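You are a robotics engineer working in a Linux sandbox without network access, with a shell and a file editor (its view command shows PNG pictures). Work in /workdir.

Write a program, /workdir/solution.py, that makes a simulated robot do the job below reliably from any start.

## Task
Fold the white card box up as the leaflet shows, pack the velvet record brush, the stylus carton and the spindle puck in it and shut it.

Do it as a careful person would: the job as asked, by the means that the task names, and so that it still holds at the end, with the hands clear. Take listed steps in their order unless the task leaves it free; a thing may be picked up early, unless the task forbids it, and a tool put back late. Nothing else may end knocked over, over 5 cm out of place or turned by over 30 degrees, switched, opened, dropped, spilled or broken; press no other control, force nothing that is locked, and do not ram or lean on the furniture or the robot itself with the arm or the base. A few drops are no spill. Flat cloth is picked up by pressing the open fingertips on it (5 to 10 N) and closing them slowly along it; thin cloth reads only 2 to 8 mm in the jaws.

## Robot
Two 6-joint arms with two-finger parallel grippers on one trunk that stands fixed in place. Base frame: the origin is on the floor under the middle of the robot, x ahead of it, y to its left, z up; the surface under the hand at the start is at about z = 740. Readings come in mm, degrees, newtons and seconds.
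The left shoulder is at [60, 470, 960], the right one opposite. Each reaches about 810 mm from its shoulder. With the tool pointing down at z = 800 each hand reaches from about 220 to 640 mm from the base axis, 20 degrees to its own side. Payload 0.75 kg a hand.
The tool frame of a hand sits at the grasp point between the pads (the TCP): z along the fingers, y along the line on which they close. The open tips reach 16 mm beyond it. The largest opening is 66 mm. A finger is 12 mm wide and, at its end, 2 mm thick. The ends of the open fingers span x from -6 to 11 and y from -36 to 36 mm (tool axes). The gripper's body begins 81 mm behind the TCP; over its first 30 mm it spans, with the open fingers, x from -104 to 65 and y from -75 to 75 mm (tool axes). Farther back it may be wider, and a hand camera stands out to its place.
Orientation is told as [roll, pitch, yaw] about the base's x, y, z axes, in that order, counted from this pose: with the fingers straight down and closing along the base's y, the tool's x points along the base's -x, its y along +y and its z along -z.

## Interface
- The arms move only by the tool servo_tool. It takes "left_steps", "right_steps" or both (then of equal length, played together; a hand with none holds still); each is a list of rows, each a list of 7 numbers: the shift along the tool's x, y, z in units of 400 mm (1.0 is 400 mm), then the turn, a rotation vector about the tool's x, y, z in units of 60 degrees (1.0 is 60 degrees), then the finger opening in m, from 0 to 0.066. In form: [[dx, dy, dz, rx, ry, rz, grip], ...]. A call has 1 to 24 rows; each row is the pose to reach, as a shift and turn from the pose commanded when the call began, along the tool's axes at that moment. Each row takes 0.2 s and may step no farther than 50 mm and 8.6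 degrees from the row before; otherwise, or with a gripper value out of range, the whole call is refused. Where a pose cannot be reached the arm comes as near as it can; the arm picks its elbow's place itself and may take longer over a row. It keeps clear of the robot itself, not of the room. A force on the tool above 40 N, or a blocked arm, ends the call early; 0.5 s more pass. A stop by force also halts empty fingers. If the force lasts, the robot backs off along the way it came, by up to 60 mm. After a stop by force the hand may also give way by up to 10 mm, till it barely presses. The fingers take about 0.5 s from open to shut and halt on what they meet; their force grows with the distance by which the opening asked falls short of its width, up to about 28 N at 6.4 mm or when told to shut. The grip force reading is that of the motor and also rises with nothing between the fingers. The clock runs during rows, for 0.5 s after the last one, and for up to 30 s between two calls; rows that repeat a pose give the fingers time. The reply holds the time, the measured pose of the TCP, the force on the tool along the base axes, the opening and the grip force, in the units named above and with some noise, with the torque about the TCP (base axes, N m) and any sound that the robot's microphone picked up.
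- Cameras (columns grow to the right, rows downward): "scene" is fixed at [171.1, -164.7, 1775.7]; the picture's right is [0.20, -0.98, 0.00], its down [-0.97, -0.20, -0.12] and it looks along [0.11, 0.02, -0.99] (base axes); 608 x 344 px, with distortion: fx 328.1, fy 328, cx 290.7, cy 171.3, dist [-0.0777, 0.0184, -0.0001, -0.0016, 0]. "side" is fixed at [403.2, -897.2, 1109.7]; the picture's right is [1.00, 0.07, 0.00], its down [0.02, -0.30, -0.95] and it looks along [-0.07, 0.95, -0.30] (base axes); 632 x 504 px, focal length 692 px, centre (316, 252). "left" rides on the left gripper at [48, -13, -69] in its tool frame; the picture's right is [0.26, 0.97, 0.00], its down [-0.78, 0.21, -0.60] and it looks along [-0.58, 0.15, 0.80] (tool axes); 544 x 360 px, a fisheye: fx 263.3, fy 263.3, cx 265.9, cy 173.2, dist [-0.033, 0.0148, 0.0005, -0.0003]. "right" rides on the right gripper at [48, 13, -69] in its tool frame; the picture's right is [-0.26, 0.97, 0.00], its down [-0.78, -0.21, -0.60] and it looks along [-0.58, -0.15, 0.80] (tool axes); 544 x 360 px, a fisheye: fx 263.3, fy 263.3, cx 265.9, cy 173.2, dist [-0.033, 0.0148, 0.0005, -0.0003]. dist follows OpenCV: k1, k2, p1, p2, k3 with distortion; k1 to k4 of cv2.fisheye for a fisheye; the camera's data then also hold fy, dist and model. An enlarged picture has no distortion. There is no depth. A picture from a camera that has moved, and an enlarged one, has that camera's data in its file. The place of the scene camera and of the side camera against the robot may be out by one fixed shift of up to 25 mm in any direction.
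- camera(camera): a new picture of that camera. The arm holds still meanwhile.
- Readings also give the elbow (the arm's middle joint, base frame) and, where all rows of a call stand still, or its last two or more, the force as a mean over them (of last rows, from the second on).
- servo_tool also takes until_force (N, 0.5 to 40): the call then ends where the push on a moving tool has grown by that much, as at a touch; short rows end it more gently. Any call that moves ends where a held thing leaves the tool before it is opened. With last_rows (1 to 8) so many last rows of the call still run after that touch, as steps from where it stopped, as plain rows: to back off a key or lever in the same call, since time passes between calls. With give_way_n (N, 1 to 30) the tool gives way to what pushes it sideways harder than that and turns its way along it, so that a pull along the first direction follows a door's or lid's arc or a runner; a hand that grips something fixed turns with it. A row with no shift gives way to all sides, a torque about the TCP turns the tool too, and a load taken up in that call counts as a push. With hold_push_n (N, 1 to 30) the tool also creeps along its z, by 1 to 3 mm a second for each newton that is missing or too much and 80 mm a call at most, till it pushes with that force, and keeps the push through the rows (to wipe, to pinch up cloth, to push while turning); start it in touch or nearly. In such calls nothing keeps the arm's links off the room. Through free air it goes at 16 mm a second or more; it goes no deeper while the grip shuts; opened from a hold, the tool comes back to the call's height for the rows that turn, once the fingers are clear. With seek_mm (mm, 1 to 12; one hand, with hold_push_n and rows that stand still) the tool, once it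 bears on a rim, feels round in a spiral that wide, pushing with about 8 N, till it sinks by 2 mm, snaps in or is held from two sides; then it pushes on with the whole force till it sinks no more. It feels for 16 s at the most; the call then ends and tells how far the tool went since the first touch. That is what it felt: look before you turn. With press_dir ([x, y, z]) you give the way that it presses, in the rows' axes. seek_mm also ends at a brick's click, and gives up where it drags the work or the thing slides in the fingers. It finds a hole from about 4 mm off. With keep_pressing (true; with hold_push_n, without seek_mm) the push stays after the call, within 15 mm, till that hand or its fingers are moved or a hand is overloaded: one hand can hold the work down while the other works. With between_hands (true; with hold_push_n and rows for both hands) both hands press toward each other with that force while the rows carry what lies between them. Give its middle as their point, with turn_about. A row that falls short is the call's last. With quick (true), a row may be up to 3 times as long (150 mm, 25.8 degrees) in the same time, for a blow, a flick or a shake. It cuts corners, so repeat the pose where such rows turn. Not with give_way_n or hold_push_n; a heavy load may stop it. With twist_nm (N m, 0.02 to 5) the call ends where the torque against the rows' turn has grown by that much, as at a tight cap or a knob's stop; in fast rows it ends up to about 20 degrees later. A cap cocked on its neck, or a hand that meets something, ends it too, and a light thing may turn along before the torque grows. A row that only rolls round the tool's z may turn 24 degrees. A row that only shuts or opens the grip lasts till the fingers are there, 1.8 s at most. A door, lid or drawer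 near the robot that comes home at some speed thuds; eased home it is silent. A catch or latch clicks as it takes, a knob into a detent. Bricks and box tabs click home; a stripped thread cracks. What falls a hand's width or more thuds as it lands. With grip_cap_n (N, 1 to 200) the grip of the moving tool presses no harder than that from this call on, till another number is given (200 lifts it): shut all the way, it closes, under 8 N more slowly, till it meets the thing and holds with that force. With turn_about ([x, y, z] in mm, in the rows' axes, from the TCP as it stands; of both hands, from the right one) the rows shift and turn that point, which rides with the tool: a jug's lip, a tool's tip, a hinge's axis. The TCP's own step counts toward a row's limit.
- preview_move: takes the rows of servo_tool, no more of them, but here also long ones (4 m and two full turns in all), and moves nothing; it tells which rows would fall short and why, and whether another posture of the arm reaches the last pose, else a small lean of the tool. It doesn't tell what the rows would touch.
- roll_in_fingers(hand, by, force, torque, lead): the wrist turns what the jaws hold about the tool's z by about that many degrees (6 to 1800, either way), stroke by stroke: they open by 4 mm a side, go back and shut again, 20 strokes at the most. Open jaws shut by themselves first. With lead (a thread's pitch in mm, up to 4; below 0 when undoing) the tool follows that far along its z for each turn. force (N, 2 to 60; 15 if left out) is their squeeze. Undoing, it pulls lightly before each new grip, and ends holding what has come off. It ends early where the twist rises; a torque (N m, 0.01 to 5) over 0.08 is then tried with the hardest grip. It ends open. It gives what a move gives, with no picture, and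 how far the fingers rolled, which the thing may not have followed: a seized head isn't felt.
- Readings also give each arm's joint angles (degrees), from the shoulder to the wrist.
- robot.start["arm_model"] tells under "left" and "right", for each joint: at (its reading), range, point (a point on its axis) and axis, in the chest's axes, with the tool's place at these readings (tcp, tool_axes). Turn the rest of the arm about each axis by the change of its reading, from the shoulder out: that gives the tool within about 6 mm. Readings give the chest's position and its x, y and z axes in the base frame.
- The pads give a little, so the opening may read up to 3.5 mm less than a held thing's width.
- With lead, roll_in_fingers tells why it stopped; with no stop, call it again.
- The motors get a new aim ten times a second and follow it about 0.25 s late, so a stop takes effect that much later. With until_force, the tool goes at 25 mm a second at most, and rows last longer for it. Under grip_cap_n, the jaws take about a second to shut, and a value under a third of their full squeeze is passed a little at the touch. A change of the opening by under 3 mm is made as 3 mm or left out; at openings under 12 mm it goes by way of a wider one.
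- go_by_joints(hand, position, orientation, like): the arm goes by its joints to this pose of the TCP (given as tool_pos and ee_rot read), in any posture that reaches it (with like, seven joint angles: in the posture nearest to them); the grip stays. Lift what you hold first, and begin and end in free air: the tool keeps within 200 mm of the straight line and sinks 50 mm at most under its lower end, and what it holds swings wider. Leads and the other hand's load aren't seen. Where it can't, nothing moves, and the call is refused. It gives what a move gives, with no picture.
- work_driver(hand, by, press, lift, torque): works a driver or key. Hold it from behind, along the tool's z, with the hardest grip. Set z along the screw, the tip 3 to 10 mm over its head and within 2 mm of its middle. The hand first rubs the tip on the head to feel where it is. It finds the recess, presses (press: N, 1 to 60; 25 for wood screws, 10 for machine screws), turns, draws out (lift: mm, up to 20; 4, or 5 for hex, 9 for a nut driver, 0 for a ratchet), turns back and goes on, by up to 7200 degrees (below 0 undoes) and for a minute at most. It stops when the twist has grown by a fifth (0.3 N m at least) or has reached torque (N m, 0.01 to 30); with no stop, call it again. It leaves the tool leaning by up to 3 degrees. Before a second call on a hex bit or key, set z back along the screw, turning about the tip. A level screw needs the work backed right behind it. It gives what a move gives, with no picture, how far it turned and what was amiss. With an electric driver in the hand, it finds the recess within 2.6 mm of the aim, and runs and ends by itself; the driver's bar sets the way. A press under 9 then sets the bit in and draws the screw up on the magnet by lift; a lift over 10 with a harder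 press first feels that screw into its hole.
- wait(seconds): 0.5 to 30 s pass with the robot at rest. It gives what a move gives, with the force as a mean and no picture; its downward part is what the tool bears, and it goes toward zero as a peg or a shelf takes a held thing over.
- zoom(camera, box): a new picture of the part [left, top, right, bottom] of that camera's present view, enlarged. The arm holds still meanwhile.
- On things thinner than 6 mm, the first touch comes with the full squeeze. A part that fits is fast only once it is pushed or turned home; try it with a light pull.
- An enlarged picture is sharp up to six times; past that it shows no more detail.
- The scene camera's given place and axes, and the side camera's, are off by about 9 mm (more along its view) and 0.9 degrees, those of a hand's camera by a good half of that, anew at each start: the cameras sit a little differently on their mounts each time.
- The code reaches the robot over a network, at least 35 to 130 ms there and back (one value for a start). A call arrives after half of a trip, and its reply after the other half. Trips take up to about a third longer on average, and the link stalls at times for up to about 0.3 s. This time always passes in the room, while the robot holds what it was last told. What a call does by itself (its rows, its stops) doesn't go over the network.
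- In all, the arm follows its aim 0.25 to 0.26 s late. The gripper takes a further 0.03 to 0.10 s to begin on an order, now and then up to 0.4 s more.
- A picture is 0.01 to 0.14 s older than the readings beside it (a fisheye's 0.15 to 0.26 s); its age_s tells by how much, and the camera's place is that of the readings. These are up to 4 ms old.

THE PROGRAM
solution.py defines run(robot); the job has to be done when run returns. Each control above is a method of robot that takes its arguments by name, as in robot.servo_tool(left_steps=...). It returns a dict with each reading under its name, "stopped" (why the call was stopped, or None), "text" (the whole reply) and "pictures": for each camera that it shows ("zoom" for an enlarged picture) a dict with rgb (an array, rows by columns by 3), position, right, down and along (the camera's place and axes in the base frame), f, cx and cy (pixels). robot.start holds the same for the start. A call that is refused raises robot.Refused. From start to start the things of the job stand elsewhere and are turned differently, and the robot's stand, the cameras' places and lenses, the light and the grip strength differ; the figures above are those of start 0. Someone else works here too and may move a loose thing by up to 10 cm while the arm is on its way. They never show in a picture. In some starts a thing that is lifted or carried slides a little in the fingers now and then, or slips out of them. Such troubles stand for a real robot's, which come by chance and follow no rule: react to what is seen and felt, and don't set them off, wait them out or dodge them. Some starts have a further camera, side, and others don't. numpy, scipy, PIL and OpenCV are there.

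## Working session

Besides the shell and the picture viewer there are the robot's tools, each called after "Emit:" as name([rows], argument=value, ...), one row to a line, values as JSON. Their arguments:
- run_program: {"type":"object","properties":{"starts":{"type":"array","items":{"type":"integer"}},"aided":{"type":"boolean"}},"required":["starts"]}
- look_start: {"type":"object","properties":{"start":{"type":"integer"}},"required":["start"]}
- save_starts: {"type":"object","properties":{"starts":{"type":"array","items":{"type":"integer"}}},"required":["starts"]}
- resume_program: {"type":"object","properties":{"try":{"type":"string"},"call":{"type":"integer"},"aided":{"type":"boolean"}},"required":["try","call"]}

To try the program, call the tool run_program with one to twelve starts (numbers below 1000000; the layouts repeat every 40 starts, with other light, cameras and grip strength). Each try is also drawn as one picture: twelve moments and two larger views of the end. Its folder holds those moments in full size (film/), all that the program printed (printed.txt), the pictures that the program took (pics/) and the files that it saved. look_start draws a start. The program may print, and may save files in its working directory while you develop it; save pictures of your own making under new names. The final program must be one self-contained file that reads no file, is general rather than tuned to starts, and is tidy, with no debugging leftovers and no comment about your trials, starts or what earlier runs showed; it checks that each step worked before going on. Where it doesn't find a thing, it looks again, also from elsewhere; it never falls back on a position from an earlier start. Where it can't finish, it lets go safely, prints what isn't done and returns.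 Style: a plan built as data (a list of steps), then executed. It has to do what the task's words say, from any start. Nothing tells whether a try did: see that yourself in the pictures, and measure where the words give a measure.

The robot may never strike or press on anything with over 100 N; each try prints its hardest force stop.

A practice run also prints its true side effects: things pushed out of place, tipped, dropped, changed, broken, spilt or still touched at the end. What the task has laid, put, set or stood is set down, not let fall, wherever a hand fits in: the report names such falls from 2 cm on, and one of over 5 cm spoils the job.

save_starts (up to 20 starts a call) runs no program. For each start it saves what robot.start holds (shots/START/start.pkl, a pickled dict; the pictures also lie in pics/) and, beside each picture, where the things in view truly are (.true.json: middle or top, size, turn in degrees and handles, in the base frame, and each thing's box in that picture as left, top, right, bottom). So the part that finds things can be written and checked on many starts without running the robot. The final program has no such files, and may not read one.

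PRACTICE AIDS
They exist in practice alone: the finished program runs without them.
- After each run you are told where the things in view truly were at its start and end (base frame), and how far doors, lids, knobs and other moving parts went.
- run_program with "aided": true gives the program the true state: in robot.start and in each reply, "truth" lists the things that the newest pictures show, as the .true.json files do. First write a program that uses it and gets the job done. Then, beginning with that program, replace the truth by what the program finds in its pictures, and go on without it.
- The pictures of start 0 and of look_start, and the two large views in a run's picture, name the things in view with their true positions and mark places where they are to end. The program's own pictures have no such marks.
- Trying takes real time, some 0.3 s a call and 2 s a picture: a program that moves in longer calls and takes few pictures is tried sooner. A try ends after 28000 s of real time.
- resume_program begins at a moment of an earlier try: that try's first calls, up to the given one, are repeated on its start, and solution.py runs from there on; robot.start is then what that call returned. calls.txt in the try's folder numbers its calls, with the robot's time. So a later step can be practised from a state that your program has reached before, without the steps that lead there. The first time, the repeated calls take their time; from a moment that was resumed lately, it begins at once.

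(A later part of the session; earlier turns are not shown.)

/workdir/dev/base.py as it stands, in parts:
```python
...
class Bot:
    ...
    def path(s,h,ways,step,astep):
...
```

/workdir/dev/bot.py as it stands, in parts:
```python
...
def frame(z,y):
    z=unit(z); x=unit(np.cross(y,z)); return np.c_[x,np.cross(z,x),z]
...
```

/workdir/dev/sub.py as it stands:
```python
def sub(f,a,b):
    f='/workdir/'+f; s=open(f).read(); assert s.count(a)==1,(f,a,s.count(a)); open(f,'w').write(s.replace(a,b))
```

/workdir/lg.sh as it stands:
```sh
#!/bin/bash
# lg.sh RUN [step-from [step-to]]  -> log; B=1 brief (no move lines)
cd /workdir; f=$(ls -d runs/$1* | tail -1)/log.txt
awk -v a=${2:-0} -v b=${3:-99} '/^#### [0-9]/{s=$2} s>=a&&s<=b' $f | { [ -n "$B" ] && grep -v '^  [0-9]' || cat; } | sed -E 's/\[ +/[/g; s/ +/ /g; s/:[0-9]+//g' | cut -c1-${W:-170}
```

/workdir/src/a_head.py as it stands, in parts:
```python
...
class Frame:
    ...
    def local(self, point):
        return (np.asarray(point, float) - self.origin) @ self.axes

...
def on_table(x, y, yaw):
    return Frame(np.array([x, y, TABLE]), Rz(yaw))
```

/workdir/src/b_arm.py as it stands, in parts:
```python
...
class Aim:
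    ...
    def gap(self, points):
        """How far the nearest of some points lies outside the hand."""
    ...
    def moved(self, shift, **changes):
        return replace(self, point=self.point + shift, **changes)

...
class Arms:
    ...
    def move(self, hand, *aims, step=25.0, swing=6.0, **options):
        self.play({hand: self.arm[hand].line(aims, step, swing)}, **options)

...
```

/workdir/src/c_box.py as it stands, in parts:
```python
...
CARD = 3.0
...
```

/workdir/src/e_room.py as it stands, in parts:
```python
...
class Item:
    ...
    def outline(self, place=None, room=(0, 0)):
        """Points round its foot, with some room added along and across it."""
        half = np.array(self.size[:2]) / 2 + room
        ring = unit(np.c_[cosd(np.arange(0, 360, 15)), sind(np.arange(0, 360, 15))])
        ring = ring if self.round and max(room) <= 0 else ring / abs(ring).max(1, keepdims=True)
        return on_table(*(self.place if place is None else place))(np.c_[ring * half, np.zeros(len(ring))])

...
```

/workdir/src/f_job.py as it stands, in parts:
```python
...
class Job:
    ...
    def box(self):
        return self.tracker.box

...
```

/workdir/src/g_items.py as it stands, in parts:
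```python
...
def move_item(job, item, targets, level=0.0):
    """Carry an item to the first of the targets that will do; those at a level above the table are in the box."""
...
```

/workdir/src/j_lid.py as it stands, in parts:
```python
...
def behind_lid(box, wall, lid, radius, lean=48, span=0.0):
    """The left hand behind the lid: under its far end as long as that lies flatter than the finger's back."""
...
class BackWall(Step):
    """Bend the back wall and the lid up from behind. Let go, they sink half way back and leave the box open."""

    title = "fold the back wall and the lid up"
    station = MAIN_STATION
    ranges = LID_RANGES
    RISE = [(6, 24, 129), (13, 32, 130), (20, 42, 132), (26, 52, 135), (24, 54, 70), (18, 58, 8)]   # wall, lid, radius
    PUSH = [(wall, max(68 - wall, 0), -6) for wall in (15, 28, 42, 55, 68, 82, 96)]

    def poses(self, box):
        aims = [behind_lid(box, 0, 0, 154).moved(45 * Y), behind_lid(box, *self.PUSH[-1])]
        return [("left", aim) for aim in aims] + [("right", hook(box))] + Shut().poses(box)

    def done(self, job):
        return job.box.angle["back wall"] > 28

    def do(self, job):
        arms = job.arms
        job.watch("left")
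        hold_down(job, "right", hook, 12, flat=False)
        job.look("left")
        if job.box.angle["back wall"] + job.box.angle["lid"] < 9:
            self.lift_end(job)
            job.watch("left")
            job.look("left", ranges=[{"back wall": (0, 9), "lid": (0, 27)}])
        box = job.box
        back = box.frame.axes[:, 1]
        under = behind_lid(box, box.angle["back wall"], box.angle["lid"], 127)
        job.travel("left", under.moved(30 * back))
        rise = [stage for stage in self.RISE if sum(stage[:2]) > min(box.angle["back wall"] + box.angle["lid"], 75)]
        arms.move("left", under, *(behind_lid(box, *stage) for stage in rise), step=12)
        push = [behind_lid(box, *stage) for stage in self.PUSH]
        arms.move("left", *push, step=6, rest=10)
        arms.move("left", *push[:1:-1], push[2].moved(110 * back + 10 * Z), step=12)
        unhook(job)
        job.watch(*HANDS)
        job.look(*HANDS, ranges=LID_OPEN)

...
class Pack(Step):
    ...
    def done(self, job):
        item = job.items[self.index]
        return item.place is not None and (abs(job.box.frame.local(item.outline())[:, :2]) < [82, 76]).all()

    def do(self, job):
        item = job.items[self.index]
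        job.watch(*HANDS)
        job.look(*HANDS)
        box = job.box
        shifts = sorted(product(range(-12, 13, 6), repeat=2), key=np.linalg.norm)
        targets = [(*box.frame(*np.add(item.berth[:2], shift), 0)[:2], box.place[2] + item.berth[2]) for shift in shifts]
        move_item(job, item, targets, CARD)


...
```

```bash
cd /workdir && python3 - <<'E'
import sys; sys.path.insert(0,'dev')
from sub import sub
f='src/j_lid.py'
sub(f,"(26, 52, 135), (24, 54, 70), (18, 58, 8)]   # wall, lid, radius","(26, 52, 135), (24, 54, 70)]    # wall, lid, finger's radius")
sub(f,"for wall in (15, 28, 42, 55, 68, 82, 96)]","for wall in (8, 18, 30, 42, 55, 68, 82, 98)]")
sub(f,'''        arms.move("left", under, *(behind_lid(box, *stage) for stage in rise), step=12)
        push = [behind_lid(box, *stage) for stage in self.PUSH]
''','''        push = [behind_lid(box, *stage) for stage in self.PUSH]
        arms.move("left", under, *(behind_lid(box, *stage) for stage in rise), push[0].moved(9 * back), step=12)
''')
sub(f,"*push[:1:-1], push[2].moved(110 * back + 10 * Z)","*push[:2:-1], push[3].moved(110 * back + 10 * Z)")
E
cat src/g_items.py; W=190 ./lg.sh 063_start4 16 18
```

```text
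# ---------------------------------------------------------------- carrying the things

def take_stock(job):
    """Chart the table and find what things the scene camera shows."""
    job.go_home()
    view = job.shoot("scene")
    if job.match([view], (), [[], FAR_OFF], (12, 7, 4, 3, 3)) and max(job.box.angle.values()) < 4:
        job.room = Room(view, job.box)
    for item in job.items:
        notice(job, item, view, (440, -170), 340)


def notice(job, item, view, middle, reach):
    """Take the place of an item from a view, if that shows it."""
    place = item.find(view, job.room, middle, reach)
    if place is None:
        return False
    item.level = CARD * (abs(job.box.frame.local(on_table(*place).origin)[:2]) < 80).all()
    if item.level:
        finer = item.find(view, job.room, place, 60, item.level)
        place = place if finer is None else finer
    if item.place is not None:
        place[2] = item.place[2] + wrap(place[2] - item.place[2], 180)
    item.place = place
    return True


def spot(job, item):
    """Find an item anywhere: with the scene camera, or else with the right hand's from several places."""
    item.place = None
    take_stock(job)
    for x, y in [(420, -200), (330, -300), (520, -260), (330, -80), (520, -40), job.box.place[:2]]:
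        views = (gaze("right", np.array([x, y, TABLE]), Rz(yaw) @ DOWN, 330) for yaw in (45, 0, 90, -45, 135))
        aim = next((aim for aim in views if job.possible("right", aim, 10)), None)
        if item.place is None and aim:
            job.travel("right", aim)
            notice(job, item, job.shoot("right"), (x, y), 200)
    if item.place is None:
        raise Trouble(f"the {item.name} is not seen")


@dataclass
class Grip:
    """How the right hand holds an item: turned against its length, rolled across the fingers, pitched along them."""
    item: Item
    turned: float
    roll: float
    pitch: float

    @property
    def width(self):
        return self.item.size[self.turned % 180 == 0] / cosd(self.roll)

    def aim(self, place, level, play=0.0, **rest):
        span = min(self.width + play, WIDE)
        point = np.array([*place[:2], TABLE + level + (3.5 if self.roll else 5) + span * abs(sind(self.roll)) / 2])
        return replace(fingertip(point, Rz(place[2] + self.turned) @ Rx(self.roll) @ Ry(self.pitch) @ DOWN, span), **rest)

    def view(self, job, place, level):
        """A picture from where the hand, drawn back from this grip, has the item in full view."""
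        aim = self.aim(place, level)
        job.hover("right", aim.moved(aim.axes @ [10, 0, -80]), 75)
        return job.shoot("right")

    def fits(self, job, place, level, play, obstacles):
        aim = self.aim(place, level, play)
        return job.possible("right", aim) and aim.gap(obstacles[obstacles[:, 2] > aim.point[2] - 1]) > 3

    def way(self, target, level, obstacles):
        """Aims that carry the item to above a target, no higher than what stands in the way asks for."""
        item = self.item
        places = np.linspace(item.place, target, int(apart(item.place, target) / 15) + 2)
        near = np.linalg.norm(places[:, None, :2] - obstacles[:, :2], axis=2) < np.hypot(*item.size[:2]) / 2 + 22
        heights = np.where(near, obstacles[:, 2] - TABLE, max(item.level, level)).max(1) + 10
        heights = np.maximum.accumulate([max(heights[i:] - 22 * np.arange(len(heights) - i)) for i in range(len(heights))])
        return [self.aim(place, height, grip=0) for place, height in zip(places, heights)]


def choose_grip(job, item, targets, level, upright):
    """The most upright grip that takes the item from its place to one of the targets, with that target."""
    obstacles, symmetry = job.obstacles(item), 45 if item.round else 180
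    turns = range(0, 360, 45 if item.round else 180 if upright or item.size[0] > 54 else 90)
    rolls = (0,) if upright or item.round else (0, 8, -8, 15, -15)
    grips = [Grip(item, *way) for way in product(turns, rolls, range(-40, 41, 8))]
    for grip in sorted(grips, key=lambda g: 3 * abs(g.roll) + abs(g.pitch) + g.width / 2):
        if not grip.fits(job, item.place, item.level, 20, obstacles):
            continue
        for x, y, yaw in targets:
            turning = sorted(wrap(yaw - item.place[2] + np.arange(0, 360, symmetry)), key=abs)
            for target in (np.array([x, y, item.place[2] + by]) for by in turning if abs(by) < 140):
                if grip.fits(job, target, level, 10, obstacles):
                    way = grip.way(target, level, obstacles)
                    if all(job.possible("right", aim, -4) for aim in way):
                        if abs(np.diff([job.arms["right"].solve(aim) for aim in way], axis=0)).max() < 30:
                            return grip, target
    raise Trouble(f"no grip takes the {item.name} to where it should go")


def pick_up(job, item, targets, level, upright):
    """Close the right hand on an item that is to go to one of the targets. Returns the grip and the target."""
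    arms, arm = job.arms, job.arms["right"]
    if item.place is None:
        spot(job, item)
    for _ in range(4):
        grip, target = choose_grip(job, item, targets, level, upright)
        before = item.place
        view = grip.view(job, item.place, item.level)
        if not (notice(job, item, view, before, 70) or notice(job, item, view, before, 170)):
            spot(job, item)
        if apart(before, item.place) < 12:
            break
    else:
        raise Trouble(f"the {item.name} does not stay where it was seen")
    aim = grip.aim(item.place, item.level, 20)
    job.travel("right", aim.moved(22 * Z))
    arms.settle("right")
    arms.move("right", aim, step=7)
    if arm.now(aim).point[2] > aim.point[2] + 5:
        raise Trouble(f"a finger has come down on the {item.name}")
    arms.move("right", grip.aim(item.place, item.level, grip=0), rest=8, grip_cap_n=item.squeeze)
    if not -6 < arm.opening - grip.width < 4:
        raise Trouble(f"the fingers have missed the {item.name}")
    return grip, target


def set_down(job, grip, target, level):
    """Lower the held item on to its target, let it go and see where it has come to lie."""
    item, arms = grip.item, job.arms
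    arms.move("right", grip.aim(target, level + 8, grip=0), step=15, carrying=True)
    arms.move("right", grip.aim(target, level - 1, grip=0), step=4)
    free = grip.aim(target, level, 10)
    arms.move("right", free, rest=2, grip_cap_n=200)
    item.place, item.level = target, level
    arms.move("right", arms["right"].lifted(free, TABLE + 80), step=15)
    if not notice(job, item, grip.view(job, target, level), target, 110):
        spot(job, item)


def move_item(job, item, targets, level=0.0):
    """Carry an item to the first of the targets that will do; those at a level above the table are in the box."""
    box = job.box
    grip, target = pick_up(job, item, targets, level, upright=level > 0)
    way = grip.way(target, level, job.obstacles(item))
    job.arms.move("right", *way, step=16, carrying=True)
    if level and not (job.match([job.shoot("left")], (), [NEAR_BY, FAR_OFF]) and apart(box.place, job.box.place) < 7):
        job.arms.move("right", *way[::-1], step=16, carrying=True)
        set_down(job, grip, item.place, item.level)
        raise Trouble("the box has been moved")
    set_down(job, grip, target, level)
#### 16 pack the velvet record brush call 487 t=1127.5
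* 489 look<do l+r ok 288/316 at [409.8 -4. -0.1] d[-0.2 -1. -0.1] WT=80(+4~0.2) IW=100(-4~0.2) BW=41(+5~0.9)
> grip velvet record brush 0 0 0 [300.1 -325.8 -34.5] -> [397.8 6. -0.1] 0.0s
 490 travel<hover r [-116.8 -316.2 85.6] e [0.3 0.2 0.6] F [8 3 -3] o66.0/0.2 BW=41.8
+ 491 pick_up<move_item r brush (array([298.7, -325.4, -33.1]), np.float64(0.0), array([-1.3, -0.4, -0.1]))
 492 travel<pick_up r [-109.3 -322. 27. ] e [0.9 -0.4 -0. ] F [1 1 4] o50.0/0.0 
 493 pick_up<move_item r [-110.2 -322.6 4.1] e [-0. -0.9 -0.9] F [0 1 4] o50.0/0.0 
 494 pick_up<move_item r [-110.1 -322.5 3.7] e [0.1 -0.9 -1.3] F [-2 1 4] o29.5/10.2 
 496 move_item<do r [-11.9 9.3 69.7] e [0.1 -0.7 -1.2] F [-12 -18 -1] o29.5/10.0 brush=(398,7,815,0,0)
* 497 move_item<do l ok 184/208 at [408.7 -4.1 -0.4] d[-1.3 -1.1 -0.4] WT=80(+4~0.2) IW=100(-4~0.2)
 498 set_down<move_item r [-12. 8.2 13.8] e [-1.1 -1.9 -2.2] F [-4 -7 4] o29.5/10.6 brush=(397,5,760,0,0)
 499 set_down<move_item r [-11.3 9. 7.4] e [-0.3 -1.1 0.4] F [-4 -6 6] o29.5/10.0 brush=(397,6,753,0,0)
 500 set_down<move_item r [-11.6 8.7 6.9] e [-0.6 -1.4 -1.1] F [-5 -7 -1] o40.5/0.1 
 501 set_down<move_item r [-11.3 9.5 80.3] e [-0.3 -0.5 0.3] F [-1 -1 -6] o40.5/0.1 
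 502 travel<hover r [-20.7 8.9 87.1] e [0.2 -1.1 -0.9] F [13 19 0] o66.0/0.0 
+ 503 set_down<move_item r brush (array([397.8, 5.5, 0. ]), np.float64(3.0), array([0.8, -0.5, 0. ]))
#### 17 pack the stylus carton call 503 t=1163.2
 504 travel<watch l [-2.6 309.2 247.6] e [-0.2 -0.8 2.6] F [7 -4 1] o66.0/0.0 
 506 travel<watch r [2.8 -269.5 149.4] e [0.7 0.5 -0.6] F [10 7 0] o66.0/0.0 
* 508 look<do l+r ok 295/322 at [409.5 -4.2 -0.1] d[-0.5 -1.2 -0.1] WT=80(+4~0.2) IW=100(-4~0.2)
> grip stylus carton 0 0 0 [568.1 -199. -80.5] -> [379.4 -36.1 -90.1] 0.0s
 510 travel<hover r [157. -184.7 85.1] e [-0.4 -0.1 0.1] F [-17 -8 0] o66.0/0.1 
+ 511 pick_up<move_item r carton (array([566.1, -201.4, -81.3]), np.float64(0.0), array([-0.9, -3.4, -0.3]))
 512 travel<pick_up r [156.4 -197.3 27.6] e [-0.6 -0.4 0.6] F [3 3 4] o58.0/0.0 
 513 pick_up<move_item r [154.7 -198.7 1.3] e [-2.4 -1.8 -3.7] F [-15 -7 3] o58.0/0.0 
 514 pick_up<move_item r [155.6 -199.1 1.1] e [-1.5 -2.2 -3.9] F [-12 -7 2] o37.2/5.0 
 515 move_item<do r [-29.9 -33.4 71.6] e [0.1 -1.4 0.7] F [-8 -12 2] o37.2/4.6 carton=(381,-33,819,-90,1)
* 516 move_item<do l ok 175/186 at [409.6 -4.8 -0.2] d[-0.4 -1.8 -0.2] WT=80(+4~0.2) IW=100(-4~0.2)
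 517 set_down<move_item r [-29.7 -31.5 17.8] e [0.3 -0.2 1.8] F [2 3 5] o37.2/5.6 carton=(381,-33,767,-89,12)
 518 set_down<move_item r [-29.4 -31. 11.8] e [0.6 0.4 4.8] F [1 0 8] o37.5/6.0 carton=(381,-33,762,-89,24)
 519 set_down<move_item r [-30. -31.5 9.4] e [0. -0.1 1.4] F [0 0 1] o48.5/0.0 
 520 set_down<move_item r [-30.1 -32.1 79.4] e [-0.1 -0.7 -0.6] F [0 -1 -6] o48.5/0.0 
 521 travel<hover r [-30.1 -22.7 89.2] e [-0.1 -1.3 1.2] F [-7 -9 0] o66.0/0.0 
+ 522 set_down<move_item r carton (array([378.4, -36.1, -90. ]), np.float64(3.0), array([-2.6, -3.1, -1. ]))
#### 18 pack the spindle puck call 522 t=1203.8
 523 travel<watch l [-0.2 309.7 247.4] e [0.7 -0.3 2.4] F [-8 4 -4] o66.0/0.1 
 525 travel<watch r [2. -270.9 150.8] e [1.2 -0.9 0.8] F [9 6 -1] o66.0/0.0 
* 527 look<do l+r ok 285/315 at [409.9 -3.9 -0.1] d[-1.1 -1.9 -0.1] WT=80(+4~0.2) IW=100(-4~0.2)
> grip spindle puck 0 0 0 [403. -344. 0.] -> [439.9 -35.9 89.9] 0.0s
 529 travel<hover r [-15.7 -341. 86.1] e [0.6 -0.8 1.1] F [8 3 -2] o66.0/0.0 
+ 530 pick_up<move_item r puck (array([402.3, -345.1, 0. ]), np.float64(0.0), array([-0.7, -1.1, 25. ]))
 531 travel<pick_up r [-7.3 -342.3 26.6] e [-0.4 -1. -0.4] F [1 1 4] o58.0/0.2 
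 532 pick_up<move_item r [-7.3 -342.5 4.4] e [-0.4 -1.2 -0.6] F [1 1 4] o58.0/0.0 
 533 pick_up<move_item r [-8.3 -343.3 3.5] e [-1.4 -2. -1.5] F [0 1 7] o37.0/10.3 puck=(403,-346,749,-25,0)
 535 move_item<do r [30.2 -33.7 70.2] e [0.2 -1.7 -0.7] F [-12 -15 0] o37.0/10.4 puck=(442,-37,815,65,1)
* 536 move_item<do l ok 160/183 at [409.8 -4. -0.1] d[-1.2 -2. -0.1] WT=80(+4~0.2) IW=100(-4~0.2)
 537 set_down<move_item r [30.3 -32.7 15.6] e [0.2 -0.8 -0.4] F [2 3 3] o37.0/10.0 puck=(442,-36,760,65,1)
 538 set_down<move_item r [29.5 -33. 7.1] e [-0.7 -1.1 0.1] F [1 1 6] o37.0/9.8 puck=(441,-37,752,65,0)
 539 set_down<move_item r [29. -32.7 7.6] e [-1.1 -0.9 -0.4] F [-8 -11 0] o48.0/0.0 
 540 set_down<move_item r [30.1 -31.6 77.4] e [-0. 0.3 -2.6] F [-1 -2 -6] o48.0/0.1 
 541 travel<hover r [31.2 -42. 85.9] e [1.1 -0.1 -2.1] F [11 14 -2] o66.0/0.0 
+ 542 set_down<move_item r puck (array([440.9, -36.4, 0. ]), np.float64(3.0), array([-0.1, 0.6, -65. ]))
```

```bash
cd /workdir && cat src/e_room.py src/h_station.py
```

```text
# ---------------------------------------------------------------- the table and the things on it

class Chart:
    """A view redrawn from above for one level: rows run along x, columns along y."""

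    def __init__(self, view, low, high, level, cell):
        self.low, self.cell = np.array(low, float), cell
        x, y = np.mgrid[low[0]:high[0]:cell, low[1]:high[1]:cell]
        self.points = np.dstack([x, y, np.full_like(x, TABLE + level, float)])
        pixels = view.pixels(self.points)
        self.rgb = sample(view.rgb, pixels, 0.0)
        self.pale = sample(view.pale, pixels, 0.0)
        self.seen = np.isfinite(sample(view.pale, pixels))

    def disc(self, size):
        return disc(int(size / self.cell) | 1)

    def value(self, image, points, outside):
        return sample(image, ((points[..., :2] - self.low) / self.cell)[..., ::-1], outside)


def gold_lettering(chart):
    red, green, blue = cv2.split(chart.rgb)
    ground = cv2.morphologyEx(chart.rgb, cv2.MORPH_OPEN, chart.disc(15))
    return (green > ground[..., 1] + 28) & (ground[..., 0] > 1.2 * ground[..., 2]) & (green > 1.08 * blue)


def green_card(chart):
    red, green, blue = cv2.split(chart.rgb)
    return (green > 1.1 * red + 4) & (green > 1.1 * blue + 4)


def red_plastic(chart):
    red, green, blue = cv2.split(chart.rgb)
    return (red - 2 * green + blue > 0.28 * red + 10) & (red > 1.25 * blue)


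@dataclass(eq=False)
class Item:
    """A thing to be packed. It is known by a coloured mark of some length and width at some height."""
    name: str
    size: tuple
    mark: callable
    mark_size: tuple
    squeeze: float
    berth: tuple                    # its place (x, y, yaw) in the box
    place: np.ndarray = None        # its place on the table
    level: float = 0.0              # of what it stands on

    @property
    def round(self):
        return self.size[0] == self.size[1]

    def outline(self, place=None, room=(0, 0)):
        """Points round its foot, with some room added along and across it."""
        half = np.array(self.size[:2]) / 2 + room
        ring = unit(np.c_[cosd(np.arange(0, 360, 15)), sind(np.arange(0, 360, 15))])
        ring = ring if self.round and max(room) <= 0 else ring / abs(ring).max(1, keepdims=True)
        return on_table(*(self.place if place is None else place))(np.c_[ring * half, np.zeros(len(ring))])

    def find(self, view, room, middle, reach, lift=0.0):
        """Its place (x, y, yaw) as the view shows it on the table within a reach of some middle, or None."""
        length, width, height = self.mark_size
        chart = Chart(view, np.subtract(middle[:2], reach), np.add(middle[:2], reach), height + lift, 1.0)
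        chart.rgb = blurred(chart.rgb, 0.8)
        mask = self.mark(chart) & (room.edge_gap(chart.points) > -15) & (room.leaflet_gap(chart.points) > 0)
        mask = cv2.morphologyEx(mask.astype(np.uint8), cv2.MORPH_CLOSE, chart.disc(7))
        best, least = None, 1.0
        for contour in cv2.findContours(mask, cv2.RETR_EXTERNAL, cv2.CHAIN_APPROX_NONE)[0]:
            spot, sides, angle = cv2.minAreaRect(contour[..., ::-1])
            misfit = np.hypot((max(sides) - length) / 17, (min(sides) - width) / 15)
            filled = cv2.contourArea(cv2.convexHull(contour)) / (sides[0] * sides[1] + 1)
            place = np.r_[chart.low + spot, 0 if self.round else wrap(angle + 90 * (sides[1] > sides[0]), 180)]
            if misfit < least and filled > 0.6 and view.past_fingers(self.outline(place, (-4, -4)) + Z * (height + lift)):
                best, least = place, misfit
        return best


def make_items():
    return [Item("velvet record brush", (90, 30, 20), gold_lettering, (62, 8, 20), 10, (0, 22, 0)),
            Item("stylus carton", (52, 38, 18), green_card, (54, 40, 9), 6, (-30, -32, 90)),
            Item("spindle puck", (38, 38, 17), red_plastic, (40, 39, 9), 10, (30, -32, 90))]


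class Room:
    """The table's near and right edges and the leaflet that stands on it, as a view from above shows them."""

    LEAFLET_LEAN = 0.5              # how far the leaflet falls back for each mm of height

    def __init__(self, view, box):
        chart = self.chart = Chart(view, (150, -600), (900, 650), 0, 3.0)
        x, y = chart.points[:, 0, 0], chart.points[0, :, 1]
        rays = unit(chart.points - view.frame.origin).reshape(-1, 3)
        blank = np.isfinite(box.strike(view.frame.origin, rays)[0]).reshape(chart.seen.shape)
        free = cv2.erode((chart.seen & ~blank).astype(np.uint8), chart.disc(22)) > 0
        tone = blurred(np.log(chart.rgb + 10), 1.0)

        def edge(axis, along, start, band):
            """The first long straight line across the table from a start on down an axis."""
            change = np.ma.array(abs(np.gradient(tone, axis=axis)).max(2), mask=~(free & band))
            lines = np.ma.median(change, axis=1 - axis).filled(0) > 0.022
            return along[lines & (along < start)].max(initial=along[0])

        self.right = edge(1, y, min(box.place[1] - 250, -150), (abs(x - 470) < 130)[:, None])
        self.near = edge(0, x, 400, ((y > self.right + 20) & (y < 400))[None, :])
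        table = np.median(chart.pale[(abs(x - 470) < 130)[:, None] & (y > self.right) & (y < 0) & free])
        paper = (chart.pale > (table + 0.75) / 2) & free & (x > 440)[:, None] & (y > self.right + 30)
        paper = cv2.morphologyEx(paper.astype(np.uint8), cv2.MORPH_CLOSE, chart.disc(15))
        paper = cv2.morphologyEx(paper, cv2.MORPH_OPEN, chart.disc(45))
        for contour in cv2.findContours(paper, cv2.RETR_EXTERNAL, cv2.CHAIN_APPROX_SIMPLE)[0]:
            ahead = contour[:, 0, 1] < contour[:, 0, 1].min() + 170 / chart.cell
            cv2.fillConvexPoly(paper, cv2.convexHull(contour[ahead]), 1)
        paper = np.maximum.accumulate(paper, axis=0)
        outside, inside = (cv2.distanceTransform(mask, cv2.DIST_L2, 5) for mask in (1 - paper, paper))
        self.gap = np.minimum(outside - inside, 300) * chart.cell

    def leaflet_gap(self, points):
        """How far points lie from the leaflet."""
        return self.chart.value(self.gap, points - (points[..., 2:] - TABLE) * self.LEAFLET_LEAN * X, 300.0)

    def edge_gap(self, points):
        """How far points lie inside the table's edges."""
        return np.minimum(points[..., 0] - self.near, points[..., 1] - self.right)



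# ---------------------------------------------------------------- sliding the box to where the hands reach it

SIDE_STATION, MAIN_STATION = (408, 70, 3), (400, 2, 2)
STATIONS = np.array(list(product(range(340, 441, 4), range(-34, 111, 4), range(-9, 22, 3))), float)
FLAT_AREA = [(140, -139), (88, -197), (45, -275)]       # half widths and front ends, of the blank and the hand before it
WALLED_AREA = [(90, -100)]


def placed(places, points):
    """Where points given round a box at the origin lie for each of many places of the box."""
    c, s, (x, y, z) = cosd(places[:, 2:]), sind(places[:, 2:]), np.atleast_2d(points).T
    return np.dstack([places[:, :1] + c * x - s * y, places[:, 1:2] + s * x + c * y, z + 0 * c])


def work_gap(job, places, points):
    """How far points keep out of the area that the work needs, for the worst of some places of the box."""
    local = np.array([on_table(*place).local(points) for place in places])
    area = WALLED_AREA if job.locked else FLAT_AREA
    return np.min([np.maximum(abs(local[..., 0]) - half, front - local[..., 1]) for half, front in area], axis=(0, 1))


def margins(job, steps, places):
    """How much room some steps have to spare with the box at each of the places."""
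    box, room = job.box.moved((0, 0, 0)), job.room
    gaps = [room.leaflet_gap(placed(places, box.corners())).min(1) - 8,
            room.edge_gap(placed(places, box.frame(PANELS["floor"].corners))).min(1)]
    for hand, aim in (pose for step in steps for pose in step.poses(box)):
        gaps.append(job.leeway(hand, placed(places, aim.hull), placed(places, aim.wrist)[:, 0]))
    return np.min(gaps, axis=0)


def best_station(job, step):
    """The place for the box at which the step has most room, if it can be with the next ones too, and that room."""
    spare = margins(job, [step], STATIONS)
    good = np.flatnonzero(spare >= min(spare.max() - 2, 7))
    ahead = margins(job, [later for later in PLAN[PLAN.index(step):] if later.station == step.station], STATIONS[good])
    off = np.linalg.norm((STATIONS[good] - step.station) * [1, 1, 2], axis=1)
    best = good[(np.minimum(spare[good], 12) + np.clip(ahead, -5, 10) - 0.1 * off).argmax()]
    return STATIONS[best], spare[best]


def in_the_way(job, item, places):
    return not item.level and work_gap(job, places, item.outline()).min() < 12


def park(job, item, places):
    """Set an item down within easy reach, clear of the box at all these places."""
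    spots = np.array(list(product(range(270, 600, 15), range(-480, -120, 15), (0, 45, 90, 135))), float)
    spots = spots[np.linalg.norm(spots[:, :2] - SHOULDER["right"][:2], axis=1) < 570]
    foot, berth = (placed(spots, item.outline((0, 0, 0), room)) for room in ((0, 0), (8, 24)))
    gaps = [work_gap(job, places, foot).min(1) - 22, job.room.edge_gap(foot).min(1) - 12,
            job.room.leaflet_gap(berth).min(1) - 30]
    for another in job.items:
        if another is not item and another.place is not None:
            edges = another.outline(room=(4, 12))[::2, :2]
            gaps.append(np.linalg.norm(berth[:, ::2, None, :2] - edges, axis=3).min((1, 2)) - 8)
            gaps.append(np.linalg.norm(spots[:, :2] - another.place[:2], axis=1) - 70)
    spare = np.min(gaps, axis=0)
    cost = np.linalg.norm(spots[:, :2] - item.place[:2], axis=1) - 8 * np.minimum(spare, 15)
    move_item(job, item, [spots[i] for i in np.argsort(cost) if spare[i] > 0][:40])


def slide_contacts(job, hand, target):
    """Aims at which the shut fingers can press on flat card and stay on it while the box goes to the target."""
    box, obstacles, found = job.box, job.obstacles(), []
    ends = [Box(place).frame for place in (box.place, target)]
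    for name, y, wide in (("lid", 235, 55), ("lid", 175, 55), ("back wall", 108, 55), ("floor", 45, 45), ("floor", 0, 45),
                          ("floor", -45, 45), ("front wall", -108, 60), ("inner wall", -168, 60)):
        if box.panel(name).axes[2, 2] < cosd(5) or box.panel(name).origin[2] > TABLE + 5:
            continue
        for x in (0, -wide, wide):
            points = [end(x, y, CARD) for end in ends]
            for lean in (0, 10, -10, 20, -20, 30):
                aims = [fingertip(point, leaning(hand, points[0], lean) @ DOWN) for point in points]
                if (all(job.possible(hand, aim, 3) and job.room.edge_gap(aim.point) > 12 for aim in aims)
                        and aims[0].gap(obstacles[obstacles[:, 2] > TABLE + 8]) > 6):
                    found.append((abs(lean) + abs(x) / 10, aims))
                    break
    return found


def slide(job, target):
    """Press on the card with both hands and slide it to the target; with one alone it cannot be turned."""
    arms, start = job.arms, job.box.place
    contacts = {hand: slide_contacts(job, hand, target) for hand in HANDS}
    choices = []
    for (cost, left), (more, right) in product(*contacts.values()):
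        spread = left[0].point[1] - right[0].point[1]
        if spread > 100 and min(min(a.gap(b.hull), b.gap(a.hull)) for a, b in zip(left, right)) > 25:
            choices.append((cost + more - 0.15 * min(spread, 300), {"left": left[0], "right": right[0]}))
    if not choices:
        target = np.r_[start[:2] + unit(target[:2] - start[:2]) * min(np.linalg.norm(target[:2] - start[:2]), 80), start[2]]
        choices = [(cost, {hand: aims[0]}) for hand in HANDS for cost, aims in slide_contacts(job, hand, target)]
    if not choices:
        raise Trouble("no hand can slide the box")
    aims = min(choices, key=lambda choice: choice[0])[1]
    for hand in HANDS:
        if hand in aims:
            job.hover(hand, aims[hand], 110)
        else:
            job.travel(hand, HOME[hand])
    job.look(*aims)
    if apart(start, job.box.place) > 15:
        raise Trouble("the box has been moved")
    for hand, aim in aims.items():
        job.press(hand, aim, 14)
    frames = [on_table(*place) for place in np.linspace(job.box.place, target, int(apart(start, target) / 7) + 2)]
    paths = {}
    for hand in aims:
        held = arms[hand].aim
        points = np.array([frame(frames[0].local(held.point)) for frame in frames])
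        paths[hand] = [replace(held, point=point, push=held.push + 6 * unit(way))
                       for point, way in zip(points, np.gradient(points, axis=0))]
    arms.move_both(paths, 20, rest=2)
    short = {hand: (path[-1].point - arms[hand].now(path[-1]).point) * [1, 1, 0] for hand, path in paths.items()}
    if max(map(np.linalg.norm, short.values())) > 2.5:
        arms.move_both({hand: [path[-1].moved(np.clip(short[hand], -15, 15))] for hand, path in paths.items()}, 4, rest=2)
    job.tracker.expect("place", target, (8, 8, 3))
    job.let_go(*aims)
    for hand in aims:
        job.hover(hand, arms[hand].aim, 130)
    job.look(*aims)


def bring(job, step):
    """Slide the box, if need be, to where the step can be done, and clear away what lies in the way."""
    for _ in range(6):
        here = job.box.place
        spare = margins(job, [step], here[None])[0] if apart(here, step.station) < 90 else -np.inf
        target, best = (here, spare) if spare >= 0 else best_station(job, step)
        stays = spare >= min(0, best - 4)
        places = [here] if stays else np.linspace(here, target, 6)
        blocking = [item for item in job.items if item.place is not None and in_the_way(job, item, places)]
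        if blocking:
            job.travel("left", HOME["left"])
            park(job, blocking[0], [*places, MAIN_STATION])
        elif stays:
            return
        else:
            slide(job, target)
    raise Trouble("the box does not get to where the hands reach it")


class MakeRoom(Step):
    """Set aside what lies where the blank is to be folded, or where the hand could not take it upright later."""

    title = "make room for folding"

    def places(self, job):
        stations = [best_station(job, next(step for step in PLAN if step.station == station))[0]
                    for station in (SIDE_STATION, MAIN_STATION)]
        return [*np.linspace(job.box.place, stations[0], 6), *stations]

    def awkward(self, job):
        places = self.places(job)
        for item in job.items:
            reach = np.linalg.norm(item.place[:2] - SHOULDER["right"][:2])
            if in_the_way(job, item, places) or reach > 585 or item.place[0] < 262:
                yield item

    def done(self, job):
        return all(item.place is not None for item in job.items) and not any(self.awkward(job))

    def do(self, job):
        take_stock(job)
        for item in job.items:
            if item.place is None:
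                spot(job, item)
        for item in sorted(self.awkward(job), key=lambda item: item.place[1]):
            park(job, item, self.places(job))
```

```bash
cd /workdir && python3 - <<'E'
import sys; sys.path.insert(0,'dev')
from sub import sub
f='src/e_room.py'
sub(f,'''    def find(self, view, room''','''    def gap(self, another, place=None):
        """How far it lies, or would lie at some place, from another item."""
        points = on_table(*another.place).local(self.outline(place))[:, :2]
        return (abs(points) - np.array(another.size[:2]) / 2).max(1).min()

    def find(self, view, room''')
sub(f,"10, (0, 22, 0)),","10, (0, 20, 0)),")
sub(f,"6, (-30, -32, 90)),","6, (-30, -36, 90)),")
sub(f,"10, (30, -32, 90))]","10, (30, -36, 90))]")
f='src/j_lid.py'
sub(f,'''        return item.place is not None and (abs(job.box.frame.local(item.outline())[:, :2]) < [82, 76]).all()
''','''        return item.place is not None and self.clearance(job, item.place) > 1

    def clearance(self, job, place):
        """How far the item, at a place, keeps inside the walls and the flap's way, and off what has been packed."""
        item = job.items[self.index]
        inside = ([85, 72] - abs(job.box.frame.local(item.outline(place))[:, :2])).min()
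        return min([inside] + [item.gap(packed, place) for packed in job.items[:self.index]])
''')
sub(f,'''        shifts = sorted(product(range(-12, 13, 6), repeat=2), key=np.linalg.norm)
        targets = [(*box.frame(*np.add(item.berth[:2], shift), 0)[:2], box.place[2] + item.berth[2]) for shift in shifts]
        move_item(job, item, targets, CARD)
''','''        shifts = sorted(product(range(-18, 19, 6), (0, -4, 4, 12, 24, 48, 72)), key=np.linalg.norm)
        targets = [(*box.frame(*np.add(item.berth[:2], shift), 0)[:2], box.place[2] + item.berth[2]) for shift in shifts]
        move_item(job, item, [target for target in targets if self.clearance(job, target) > 6], CARD)
''')
E
W=190 ./lg.sh 063_start0 5 5 | grep -n -B14 -A26 -m1 '!! stopped stopped.*N'
```

```text
21-* 166 look<approach l+r ok 484/515 at [420.8 89.5 13.2] d[3.8 -0.5 -0.8]
22- 167 travel<press l [-77.7 57.1 8.1] e [0.6 -0.9 -0.9] F [1 -1 4] o65.8/0.1 
23- 168 press<set_on l [-78.1 56.8 3.8] e [0.2 -1.2 0.8] F [5 -8 28] o65.0/0.0 
24- 169 stroke<do l [-83. 56.8 3.3] e [-4.9 -0. -0.4] F [-6 5 21] o57.6/10.7 
25- 170 stroke<do l [-84.5 57.3 3.7] e [-6.5 0.4 -0.7] F [-9 7 20] o54.4/5.8 LS=35.6
26- 171 come_off<do l [-79.3 56.8 9.8] e [-1.3 -0.1 -1.5] F [4 -9 -4] o65.6/0.1 LS=11.9
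27- 172 travel<hover l [-110.9 55.7 97.1] e [0.2 -1.2 2.1] F [-1 1 -6] o65.6/0.1 
28-* 174 look<do l+r ok 501/527 at [421.2 89.3 13.2] d[3.2 0.3 -0.8] LS=13(-1~1.1)
29- 175 travel<watch r [-71.5 -261.2 152.5] e [1.2 -0.9 2.5] F [9 6 0] o65.6/0.0 
30- 176 travel<hover l [-98.8 57.4 97.1] e [0.8 -0.6 2.1] F [-4 10 1] o65.6/0.1 
31- 177 travel<press l [-78.5 57.6 8. ] e [-1.2 -0.4 -1. ] F [0 3 2] o65.6/0.0 
32- 178 press<set_on l [-78.6 58.4 3.1] e [-1.3 0.4 0.1] F [1 -3 25] o65.4/0.0 
33- 179 stroke<do l [-79.1 58.3 3.1] e [-0.4 -0.1 -0. ] F [-9 12 22] o59.6/7.0 
34- 180 stroke<do l [-81.2 58.3 4.8] e [-2.6 -0.1 0.9] F [-12 11 22] o52.4/3.7 LS=63.9
35:!! stopped stopped in row 2 (left hand): the force on the tool passed its limit at 40 N (the readings are from after the stop); the commanded pose is now the measured one
36- 181 come_off<do l [-102.1 58.3 26.3] e [0. 0. 0.] F [-4 4 4] o60.4/0.0 LS=28.3
37-While trying to fold the left side: stopped in row 2 (left hand): the force on the tool passed its limit at 40 N (the readings are from after the stop); the commanded pose is now the measure
38- 182 withdraw<recover l [-82.4 58.4 99.2] e [-0.8 0.1 -0.8] F [-1 1 -6] o66.0/0.1 box=(416,89,853,14,12) BW=-2.7 LID=-1.5
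39- 185 travel<watch l [60.9 303.7 244. ] e [0.8 -0.6 -1. ] F [8 -4 0] o66.0/0.1 box=(473,338,1058,0,66)
40- 187 travel<watch r [-73.3 -260.6 150.6] e [-0.6 -0.3 0.6] F [-11 -5 -2] o65.6/0.0 
41-* 189 look<look_again l+r FAIL 21/592 at [421.2 89.3 13.2] d[-51.8 -249.7 13.2] LS=13(+16~1.1) LBE=0(+1~0.2) LFE=0(+0~0.2) BW=-0(-3~0.1)
42- 190 travel<go_home l [-9.2 353.9 250.1] e [1.6 1.4 0.1] F [10 -3 2] o66.0/0.1 box=(382,496,1065,91,66) BW=-11.3 LID=-9.1
43- 192 travel<go_home r [-208.3 -484. 248.3] e [-0.5 0.6 -1.7] F [10 0 1] o65.6/0.0 
44-* 193 look_again s FAIL 63/319 at [421.2 89.3 13.2] d[40.2 -407.7 -77.8] LS=13(+16~1.1) LBE=0(+1~0.2) LFE=0(+0~0.2) BW=-0(-11~0.1) LID=0(-9~0.1)
45- 194 travel<watch l [60.3 303.6 246.2] e [0.2 -0.7 1.2] F [-9 4 -5] o66.0/0.1 box=(472,338,1060,-1,66) BW=-2.0 LID=-1.8
46- 196 travel<watch r [-73.1 -260.3 151.5] e [-0.4 -0. 1.5] F [-10 -5 0] o65.6/0.0 
47-* 198 look<look_again l+r FAIL 23/589 at [421.2 89.3 13.2] d[-51.8 -247.7 14.2] LS=13(+16~1.1) LBE=0(+1~0.2) LFE=0(+0~0.2)
48-While trying to fold the left side: the box is not seen where it should be
49-* 200 look<look_again l+r FAIL 23/591 at [421.2 89.3 13.2] d[-52.8 -247.7 14.2] LS=13(+16~1.1) LBE=0(+1~0.2) LFE=0(+0~0.2)
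50- 201 travel<go_home l [-9.2 352.8 251.6] e [1.6 0.3 1.6] F [10 -3 1] o66.0/0.0 box=(382,495,1066,91,66) BW=-11.7 LID=-9.4
51- 203 travel<go_home r [-208. -484.8 250. ] e [-0.3 -0.1 0. ] F [7 0 0] o65.6/0.1 box=(381,497,1065,91,66)
52-* 204 look_again s FAIL 63/319 at [421.2 89.3 13.2] d[40.2 -407.7 -77.8] LS=13(+16~1.1) LBE=0(+1~0.2) LFE=0(+0~0.2) BW=-0(-12~0.1) LID=0(-10~0.1)
53- 205 travel<watch l [61.2 304.1 246.5] e [1.1 -0.3 1.5] F [-9 4 -4] o66.0/0.0 box=(473,338,1060,-1,66) BW=-2.0 LID=-1.8
54- 207 travel<watch r [-72.3 -260. 150.3] e [0.4 0.2 0.3] F [-9 -5 0] o65.6/0.1 
55-* 209 look<look_again l+r FAIL 23/562 at [421.2 89.3 13.2] d[-52.8 -248.7 14.2] LS=13(+16~1.1) LBE=0(+1~0.2) LFE=0(+0~0.2)
56-While trying to fold the left side: the box is not seen where it should be
57-* 211 look<look_again l+r FAIL 17/563 at [421.2 89.3 13.2] d[-52.8 -248.7 14.2] LS=13(+16~1.1) LBE=0(+1~0.2) LFE=0(+0~0.2)
58- 212 travel<go_home l [-10.4 352.8 250.8] e [0.4 0.3 0.8] F [9 -3 3] o66.0/0.1 box=(382,495,1065,91,66) BW=-11.6 LID=-9.3
59- 214 travel<go_home r [-207.6 -483. 249.6] e [0.2 1.6 -0.4] F [7 0 0] o65.6/0.1 
60-* 215 look_again s FAIL 63/320 at [421.2 89.3 13.2] d[40.2 -406.7 -77.8] LS=13(+16~1.1) LBE=0(+1~0.2) LFE=0(+0~0.2) BW=-0(-12~0.1) LID=0(-9~0.1)
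61- 216 travel<watch l [61.1 303.7 246.4] e [1.1 -0.6 1.4] F [-8 4 -5] o66.0/0.1 box=(473,338,1059,-1,66) BW=-2.0 LID=-1.8
```

```bash
cd /workdir && for r in 063_start3 063_start2; do echo == $r; W=190 ./lg.sh $r 0 19 | grep -B5 -A3 '!! stopped.* N' | head -60; done
```

```text
== 063_start3
 103 travel<press l [76.6 44.6 9.7] e [-0.8 -0.4 0.7] F [1 -1 3] o65.4/0.0 
 104 press<set_on l [76.6 45.2 2.7] e [-0.9 0.2 -0.3] F [1 -1 24] o65.6/1.2 
 105 stroke<do l [76.8 45. 2.5] e [0.3 -0.2 -0.3] F [12 -6 17] o61.4/6.1 
!! stopped stopped in row 15 (left hand): the held thing left the tool; the commanded pose is now the measured one
 107 stroke<do l [79.4 46.6 4.2] e [2.9 1.4 0.6] F [-2 2 25] o49.7/0.0 box=(360,131,742,-5,0) RS=28.7
!! stopped stopped in row 2 (left hand): the force on the tool passed its limit at 40 N (the readings are from after the stop); the commanded pose is now the measured one
 108 come_off<do l [101.1 45.6 27.1] e [0. 0. 0.] F [-1 1 4] o64.8/0.0 
While trying to fold the right side: stopped in row 2 (left hand): the force on the tool passed its limit at 40 N (the readings are from after the stop); the commanded pose is now the measur
 109 withdraw<recover l [77.8 46.3 98.8] e [-0.8 0.4 -1.2] F [-1 1 -6] o65.8/0.0 
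--
* 436 look<approach l+r ok 443/478 at [409.9 4.2 2.5] d[-0.1 -5.8 -1.5]
 437 travel<press l [-66.2 228.4 7.6] e [-0.5 0.4 -1.4] F [1 0 4] o66.0/0.0 
 438 press<set_on l [-66.6 229. 2.8] e [-1. 1. -0.2] F [0 3 26] o65.8/0.1 
 439 stroke<do l [-67.9 228.8 2.5] e [-1.3 -0.2 -0.2] F [-12 9 24] o59.8/9.4 
 440 stroke<do l [-68.2 228.6 3.7] e [-1.6 -0.4 0.3] F [-10 7 25] o55.4/7.5 LW=44.9
!! stopped stopped in row 2 (left hand): the force on the tool passed its limit at 44 N (the readings are from after the stop); the commanded pose is now the measured one
 441 come_off<do l [-95.6 228.3 19.5] e [0. 0. 0.] F [-1 0 8] o61.2/0.1 LW=17.5
While trying to fold the left wing: stopped in row 2 (left hand): the force on the tool passed its limit at 44 N (the readings are from after the stop); the commanded pose is now the measure
 442 withdraw<recover l [-69.9 229.5 98.5] e [-0.5 1. -1.5] F [-1 2 -7] o66.0/0.0 
--
 540 travel<press r [0.4 -77.2 62.3] e [0.4 -1.2 -0. ] F [-1 -1 4] o13.6/0.0 
 541 press<hold_down r [0. -76.9 56.1] e [0. -0.9 -0.2] F [2 0 12] o14.6/3.2 
* 542 look<do l ok 157/196 at [415.4 -61.3 -0.1] d[-0.6 -6.3 -1.1] LBE=93(+6~3.3)
 543 travel<do l [-0.3 219.1 132.8] e [-0.3 -0.1 -0.7] F [2 -1 5] o0.0/25.7 
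 544 do l [-0. 132.5 106.4] e [-0. 0.4 -1.1] F [1 0 5] o0.0/25.6 BW=31.2 LID=56.9
!! stopped stopped in row 17 (left hand): the force on the tool passed its limit at 40 N (the readings are from after the stop); the commanded pose is now the measured one
 545 do l [34.4 55.9 131.1] e [0. 0. 0.] F [7 -4 0] o0.0/0.1 box=(437,-74,746,-8,3) WT=89.0 IW=90.2 BW=43.1 RBE=108.5 LID=72.9
While trying to fold the back wall and the lid up: stopped in row 17 (left hand): the force on the tool passed its limit at 40 N (the readings are from after the stop); the commanded pose is
 546 withdraw<recover l [29.2 79.8 153.1] e [-3.3 1.3 2.2] F [12 -9 -4] o0.0/0.0 LID=65.9
--
 560 travel<press r [1. -76.7 62.8] e [1. -0.7 0.5] F [-2 -3 4] o13.7/0.1 
 561 press<hold_down r [0.4 -76.4 55.5] e [0.4 -0.4 -0.8] F [3 2 11] o14.6/3.1 
* 562 look<do l ok 151/157 at [433.7 -78.3 -7.2] d[-2.3 -7.3 -1.2] LBE=93(+6~4.0) WT=80(+9~0.2) IW=100(-9~0.2)
 563 travel<do l [-0.6 202.8 142.2] e [-0.6 0.2 -0.6] F [-9 3 2] o0.0/25.8 
 564 do l [0.6 133.3 108.8] e [0.6 1.2 1.3] F [-1 0 4] o0.0/25.9 BW=30.6 LID=57.3
!! stopped stopped in row 19 (left hand): the force on the tool passed its limit at 40 N (the readings are from after the stop); the commanded pose is now the measured one
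 565 do l [41.5 59.1 128.2] e [0. 0. 0.] F [11 -5 0] o0.0/0.1 box=(458,-91,745,-17,2) BW=43.8 RBE=110.2 LID=72.5
While trying to fold the back wall and the lid up: stopped in row 19 (left hand): the force on the tool passed its limit at 40 N (the readings are from after the stop); the commanded pose is
 566 withdraw<recover l [35.7 82.8 151.5] e [-3.4 1.3 3.4] F [17 -9 -4] o0.0/0.2 box=(456,-91,744,-16,2) LID=66.1
--
 600 travel<press r [0.3 -76.4 60.3] e [0.3 -0.4 -2. ] F [-3 -5 5] o14.0/0.0 
 601 press<hold_down r [1.1 -74.1 55.1] e [1.1 1.9 -1.2] F [2 4 10] o15.4/4.4 
* 602 look<do l ok 186/215 at [411.4 -24.3 -17.7] d[-0.6 -6.3 -0.7] WT=80(+9~0.2) IW=100(-10~0.2)
 603 travel<do l [1.1 215.5 137.3] e [1.1 1.1 -0.2] F [-13 0 2] o0.0/25.9 
 604 do l [1.8 132.8 108.5] e [1.8 0.7 1.1] F [3 0 4] o0.0/25.7 box=(412,-19,747,-17,4) WT=90.7 IW=88.6 BW=28.5 LID=54.7
!! stopped stopped in row 18 (left hand): the force on the tool passed its limit at 40 N (the readings are from after the stop); the commanded pose is now the measured one
 605 do l [29.8 68.5 128.1] e [0. 0. 0.] F [7 -1 1] o0.0/0.1 box=(430,-28,751,-23,7) BW=46.5 RBE=107.4 LID=70.4
While trying to fold the back wall and the lid up: stopped in row 18 (left hand): the force on the tool passed its limit at 40 N (the readings are from after the stop); the commanded pose is
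 606 withdraw<recover l [24.5 91.5 150.6] e [-3.2 0.7 2.6] F [16 -4 -5] o0.0/0.1 box=(423,-29,742,-19,0) LS=89.4 RS=89.4 LID=66.6
== 063_start2
 501 travel<hover l [95.1 227.9 94.2] e [0.1 -0.1 -0.8] F [-10 5 0] o65.8/0.0 
 502 travel<press l [38.8 228.7 8.1] e [0.8 0.7 -0.9] F [0 -1 4] o65.8/0.0 
 503 press<set_on l [39.2 229.1 2.8] e [1.2 1.1 -0.2] F [5 -2 24] o65.5/0.1 
 504 press_over<do l [39.2 228.6 4. ] e [0. -0.4 0.3] F [3 -3 20] o63.5/0.1 
 505 press_over<do l [41.1 229.8 4.1] e [1.9 0.8 0.4] F [6 -3 18] o27.8/0.1 box=(429,13,742,5,0)
!! stopped stopped in row 2 (left hand): the force on the tool passed its limit at 40 N (the readings are from after the stop); the commanded pose is now the measured one
 506 press_over<do l [47.1 231. 9.3] e [0. 0. 0.] F [-3 2 6] o13.0/0.1 box=(431,14,742,5,0)
A stroke on the right wing broke off: stopped in row 2 (left hand): the force on the tool passed its limit at 40 N (the readings are from after the stop); the commanded pose is now the measu
 507 come_off<do l [42.9 229.6 12.7] e [0.4 -1.5 1. ] F [-9 5 2] o66.0/0.1 box=(429,13,742,5,0)
--
 560 travel<hover l [95.2 226.7 95.1] e [0.2 -1.3 0.1] F [-11 6 0] o65.5/0.1 
 561 travel<press l [37.5 228.8 9.5] e [-0.5 0.8 0.5] F [3 -1 3] o65.5/0.0 
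 562 press<set_on l [37.4 228.4 2.7] e [-0.6 0.4 -0.3] F [-3 4 22] o65.8/1.0 
 563 press_over<do l [37.7 228.1 4.2] e [0.3 -0.3 0.7] F [0 1 21] o63.5/0.1 
 564 press_over<do l [40.4 229.6 4.1] e [3. 1.2 0.6] F [4 -2 21] o29.5/0.1 box=(439,20,742,5,0)
!! stopped stopped in row 3 (left hand): the force on the tool passed its limit at 40 N (the readings are from after the stop); the commanded pose is now the measured one
 565 press_over<do l [45.3 230.3 7.6] e [0. 0. 0.] F [-2 1 3] o8.0/0.1 box=(441,21,742,5,0)
A stroke on the right wing broke off: stopped in row 3 (left hand): the force on the tool passed its limit at 40 N (the readings are from after the stop); the commanded pose is now the measu
 566 come_off<do l [42.4 229.4 12.5] e [-0. -0.9 0.7] F [-10 5 1] o66.0/0.1 
```

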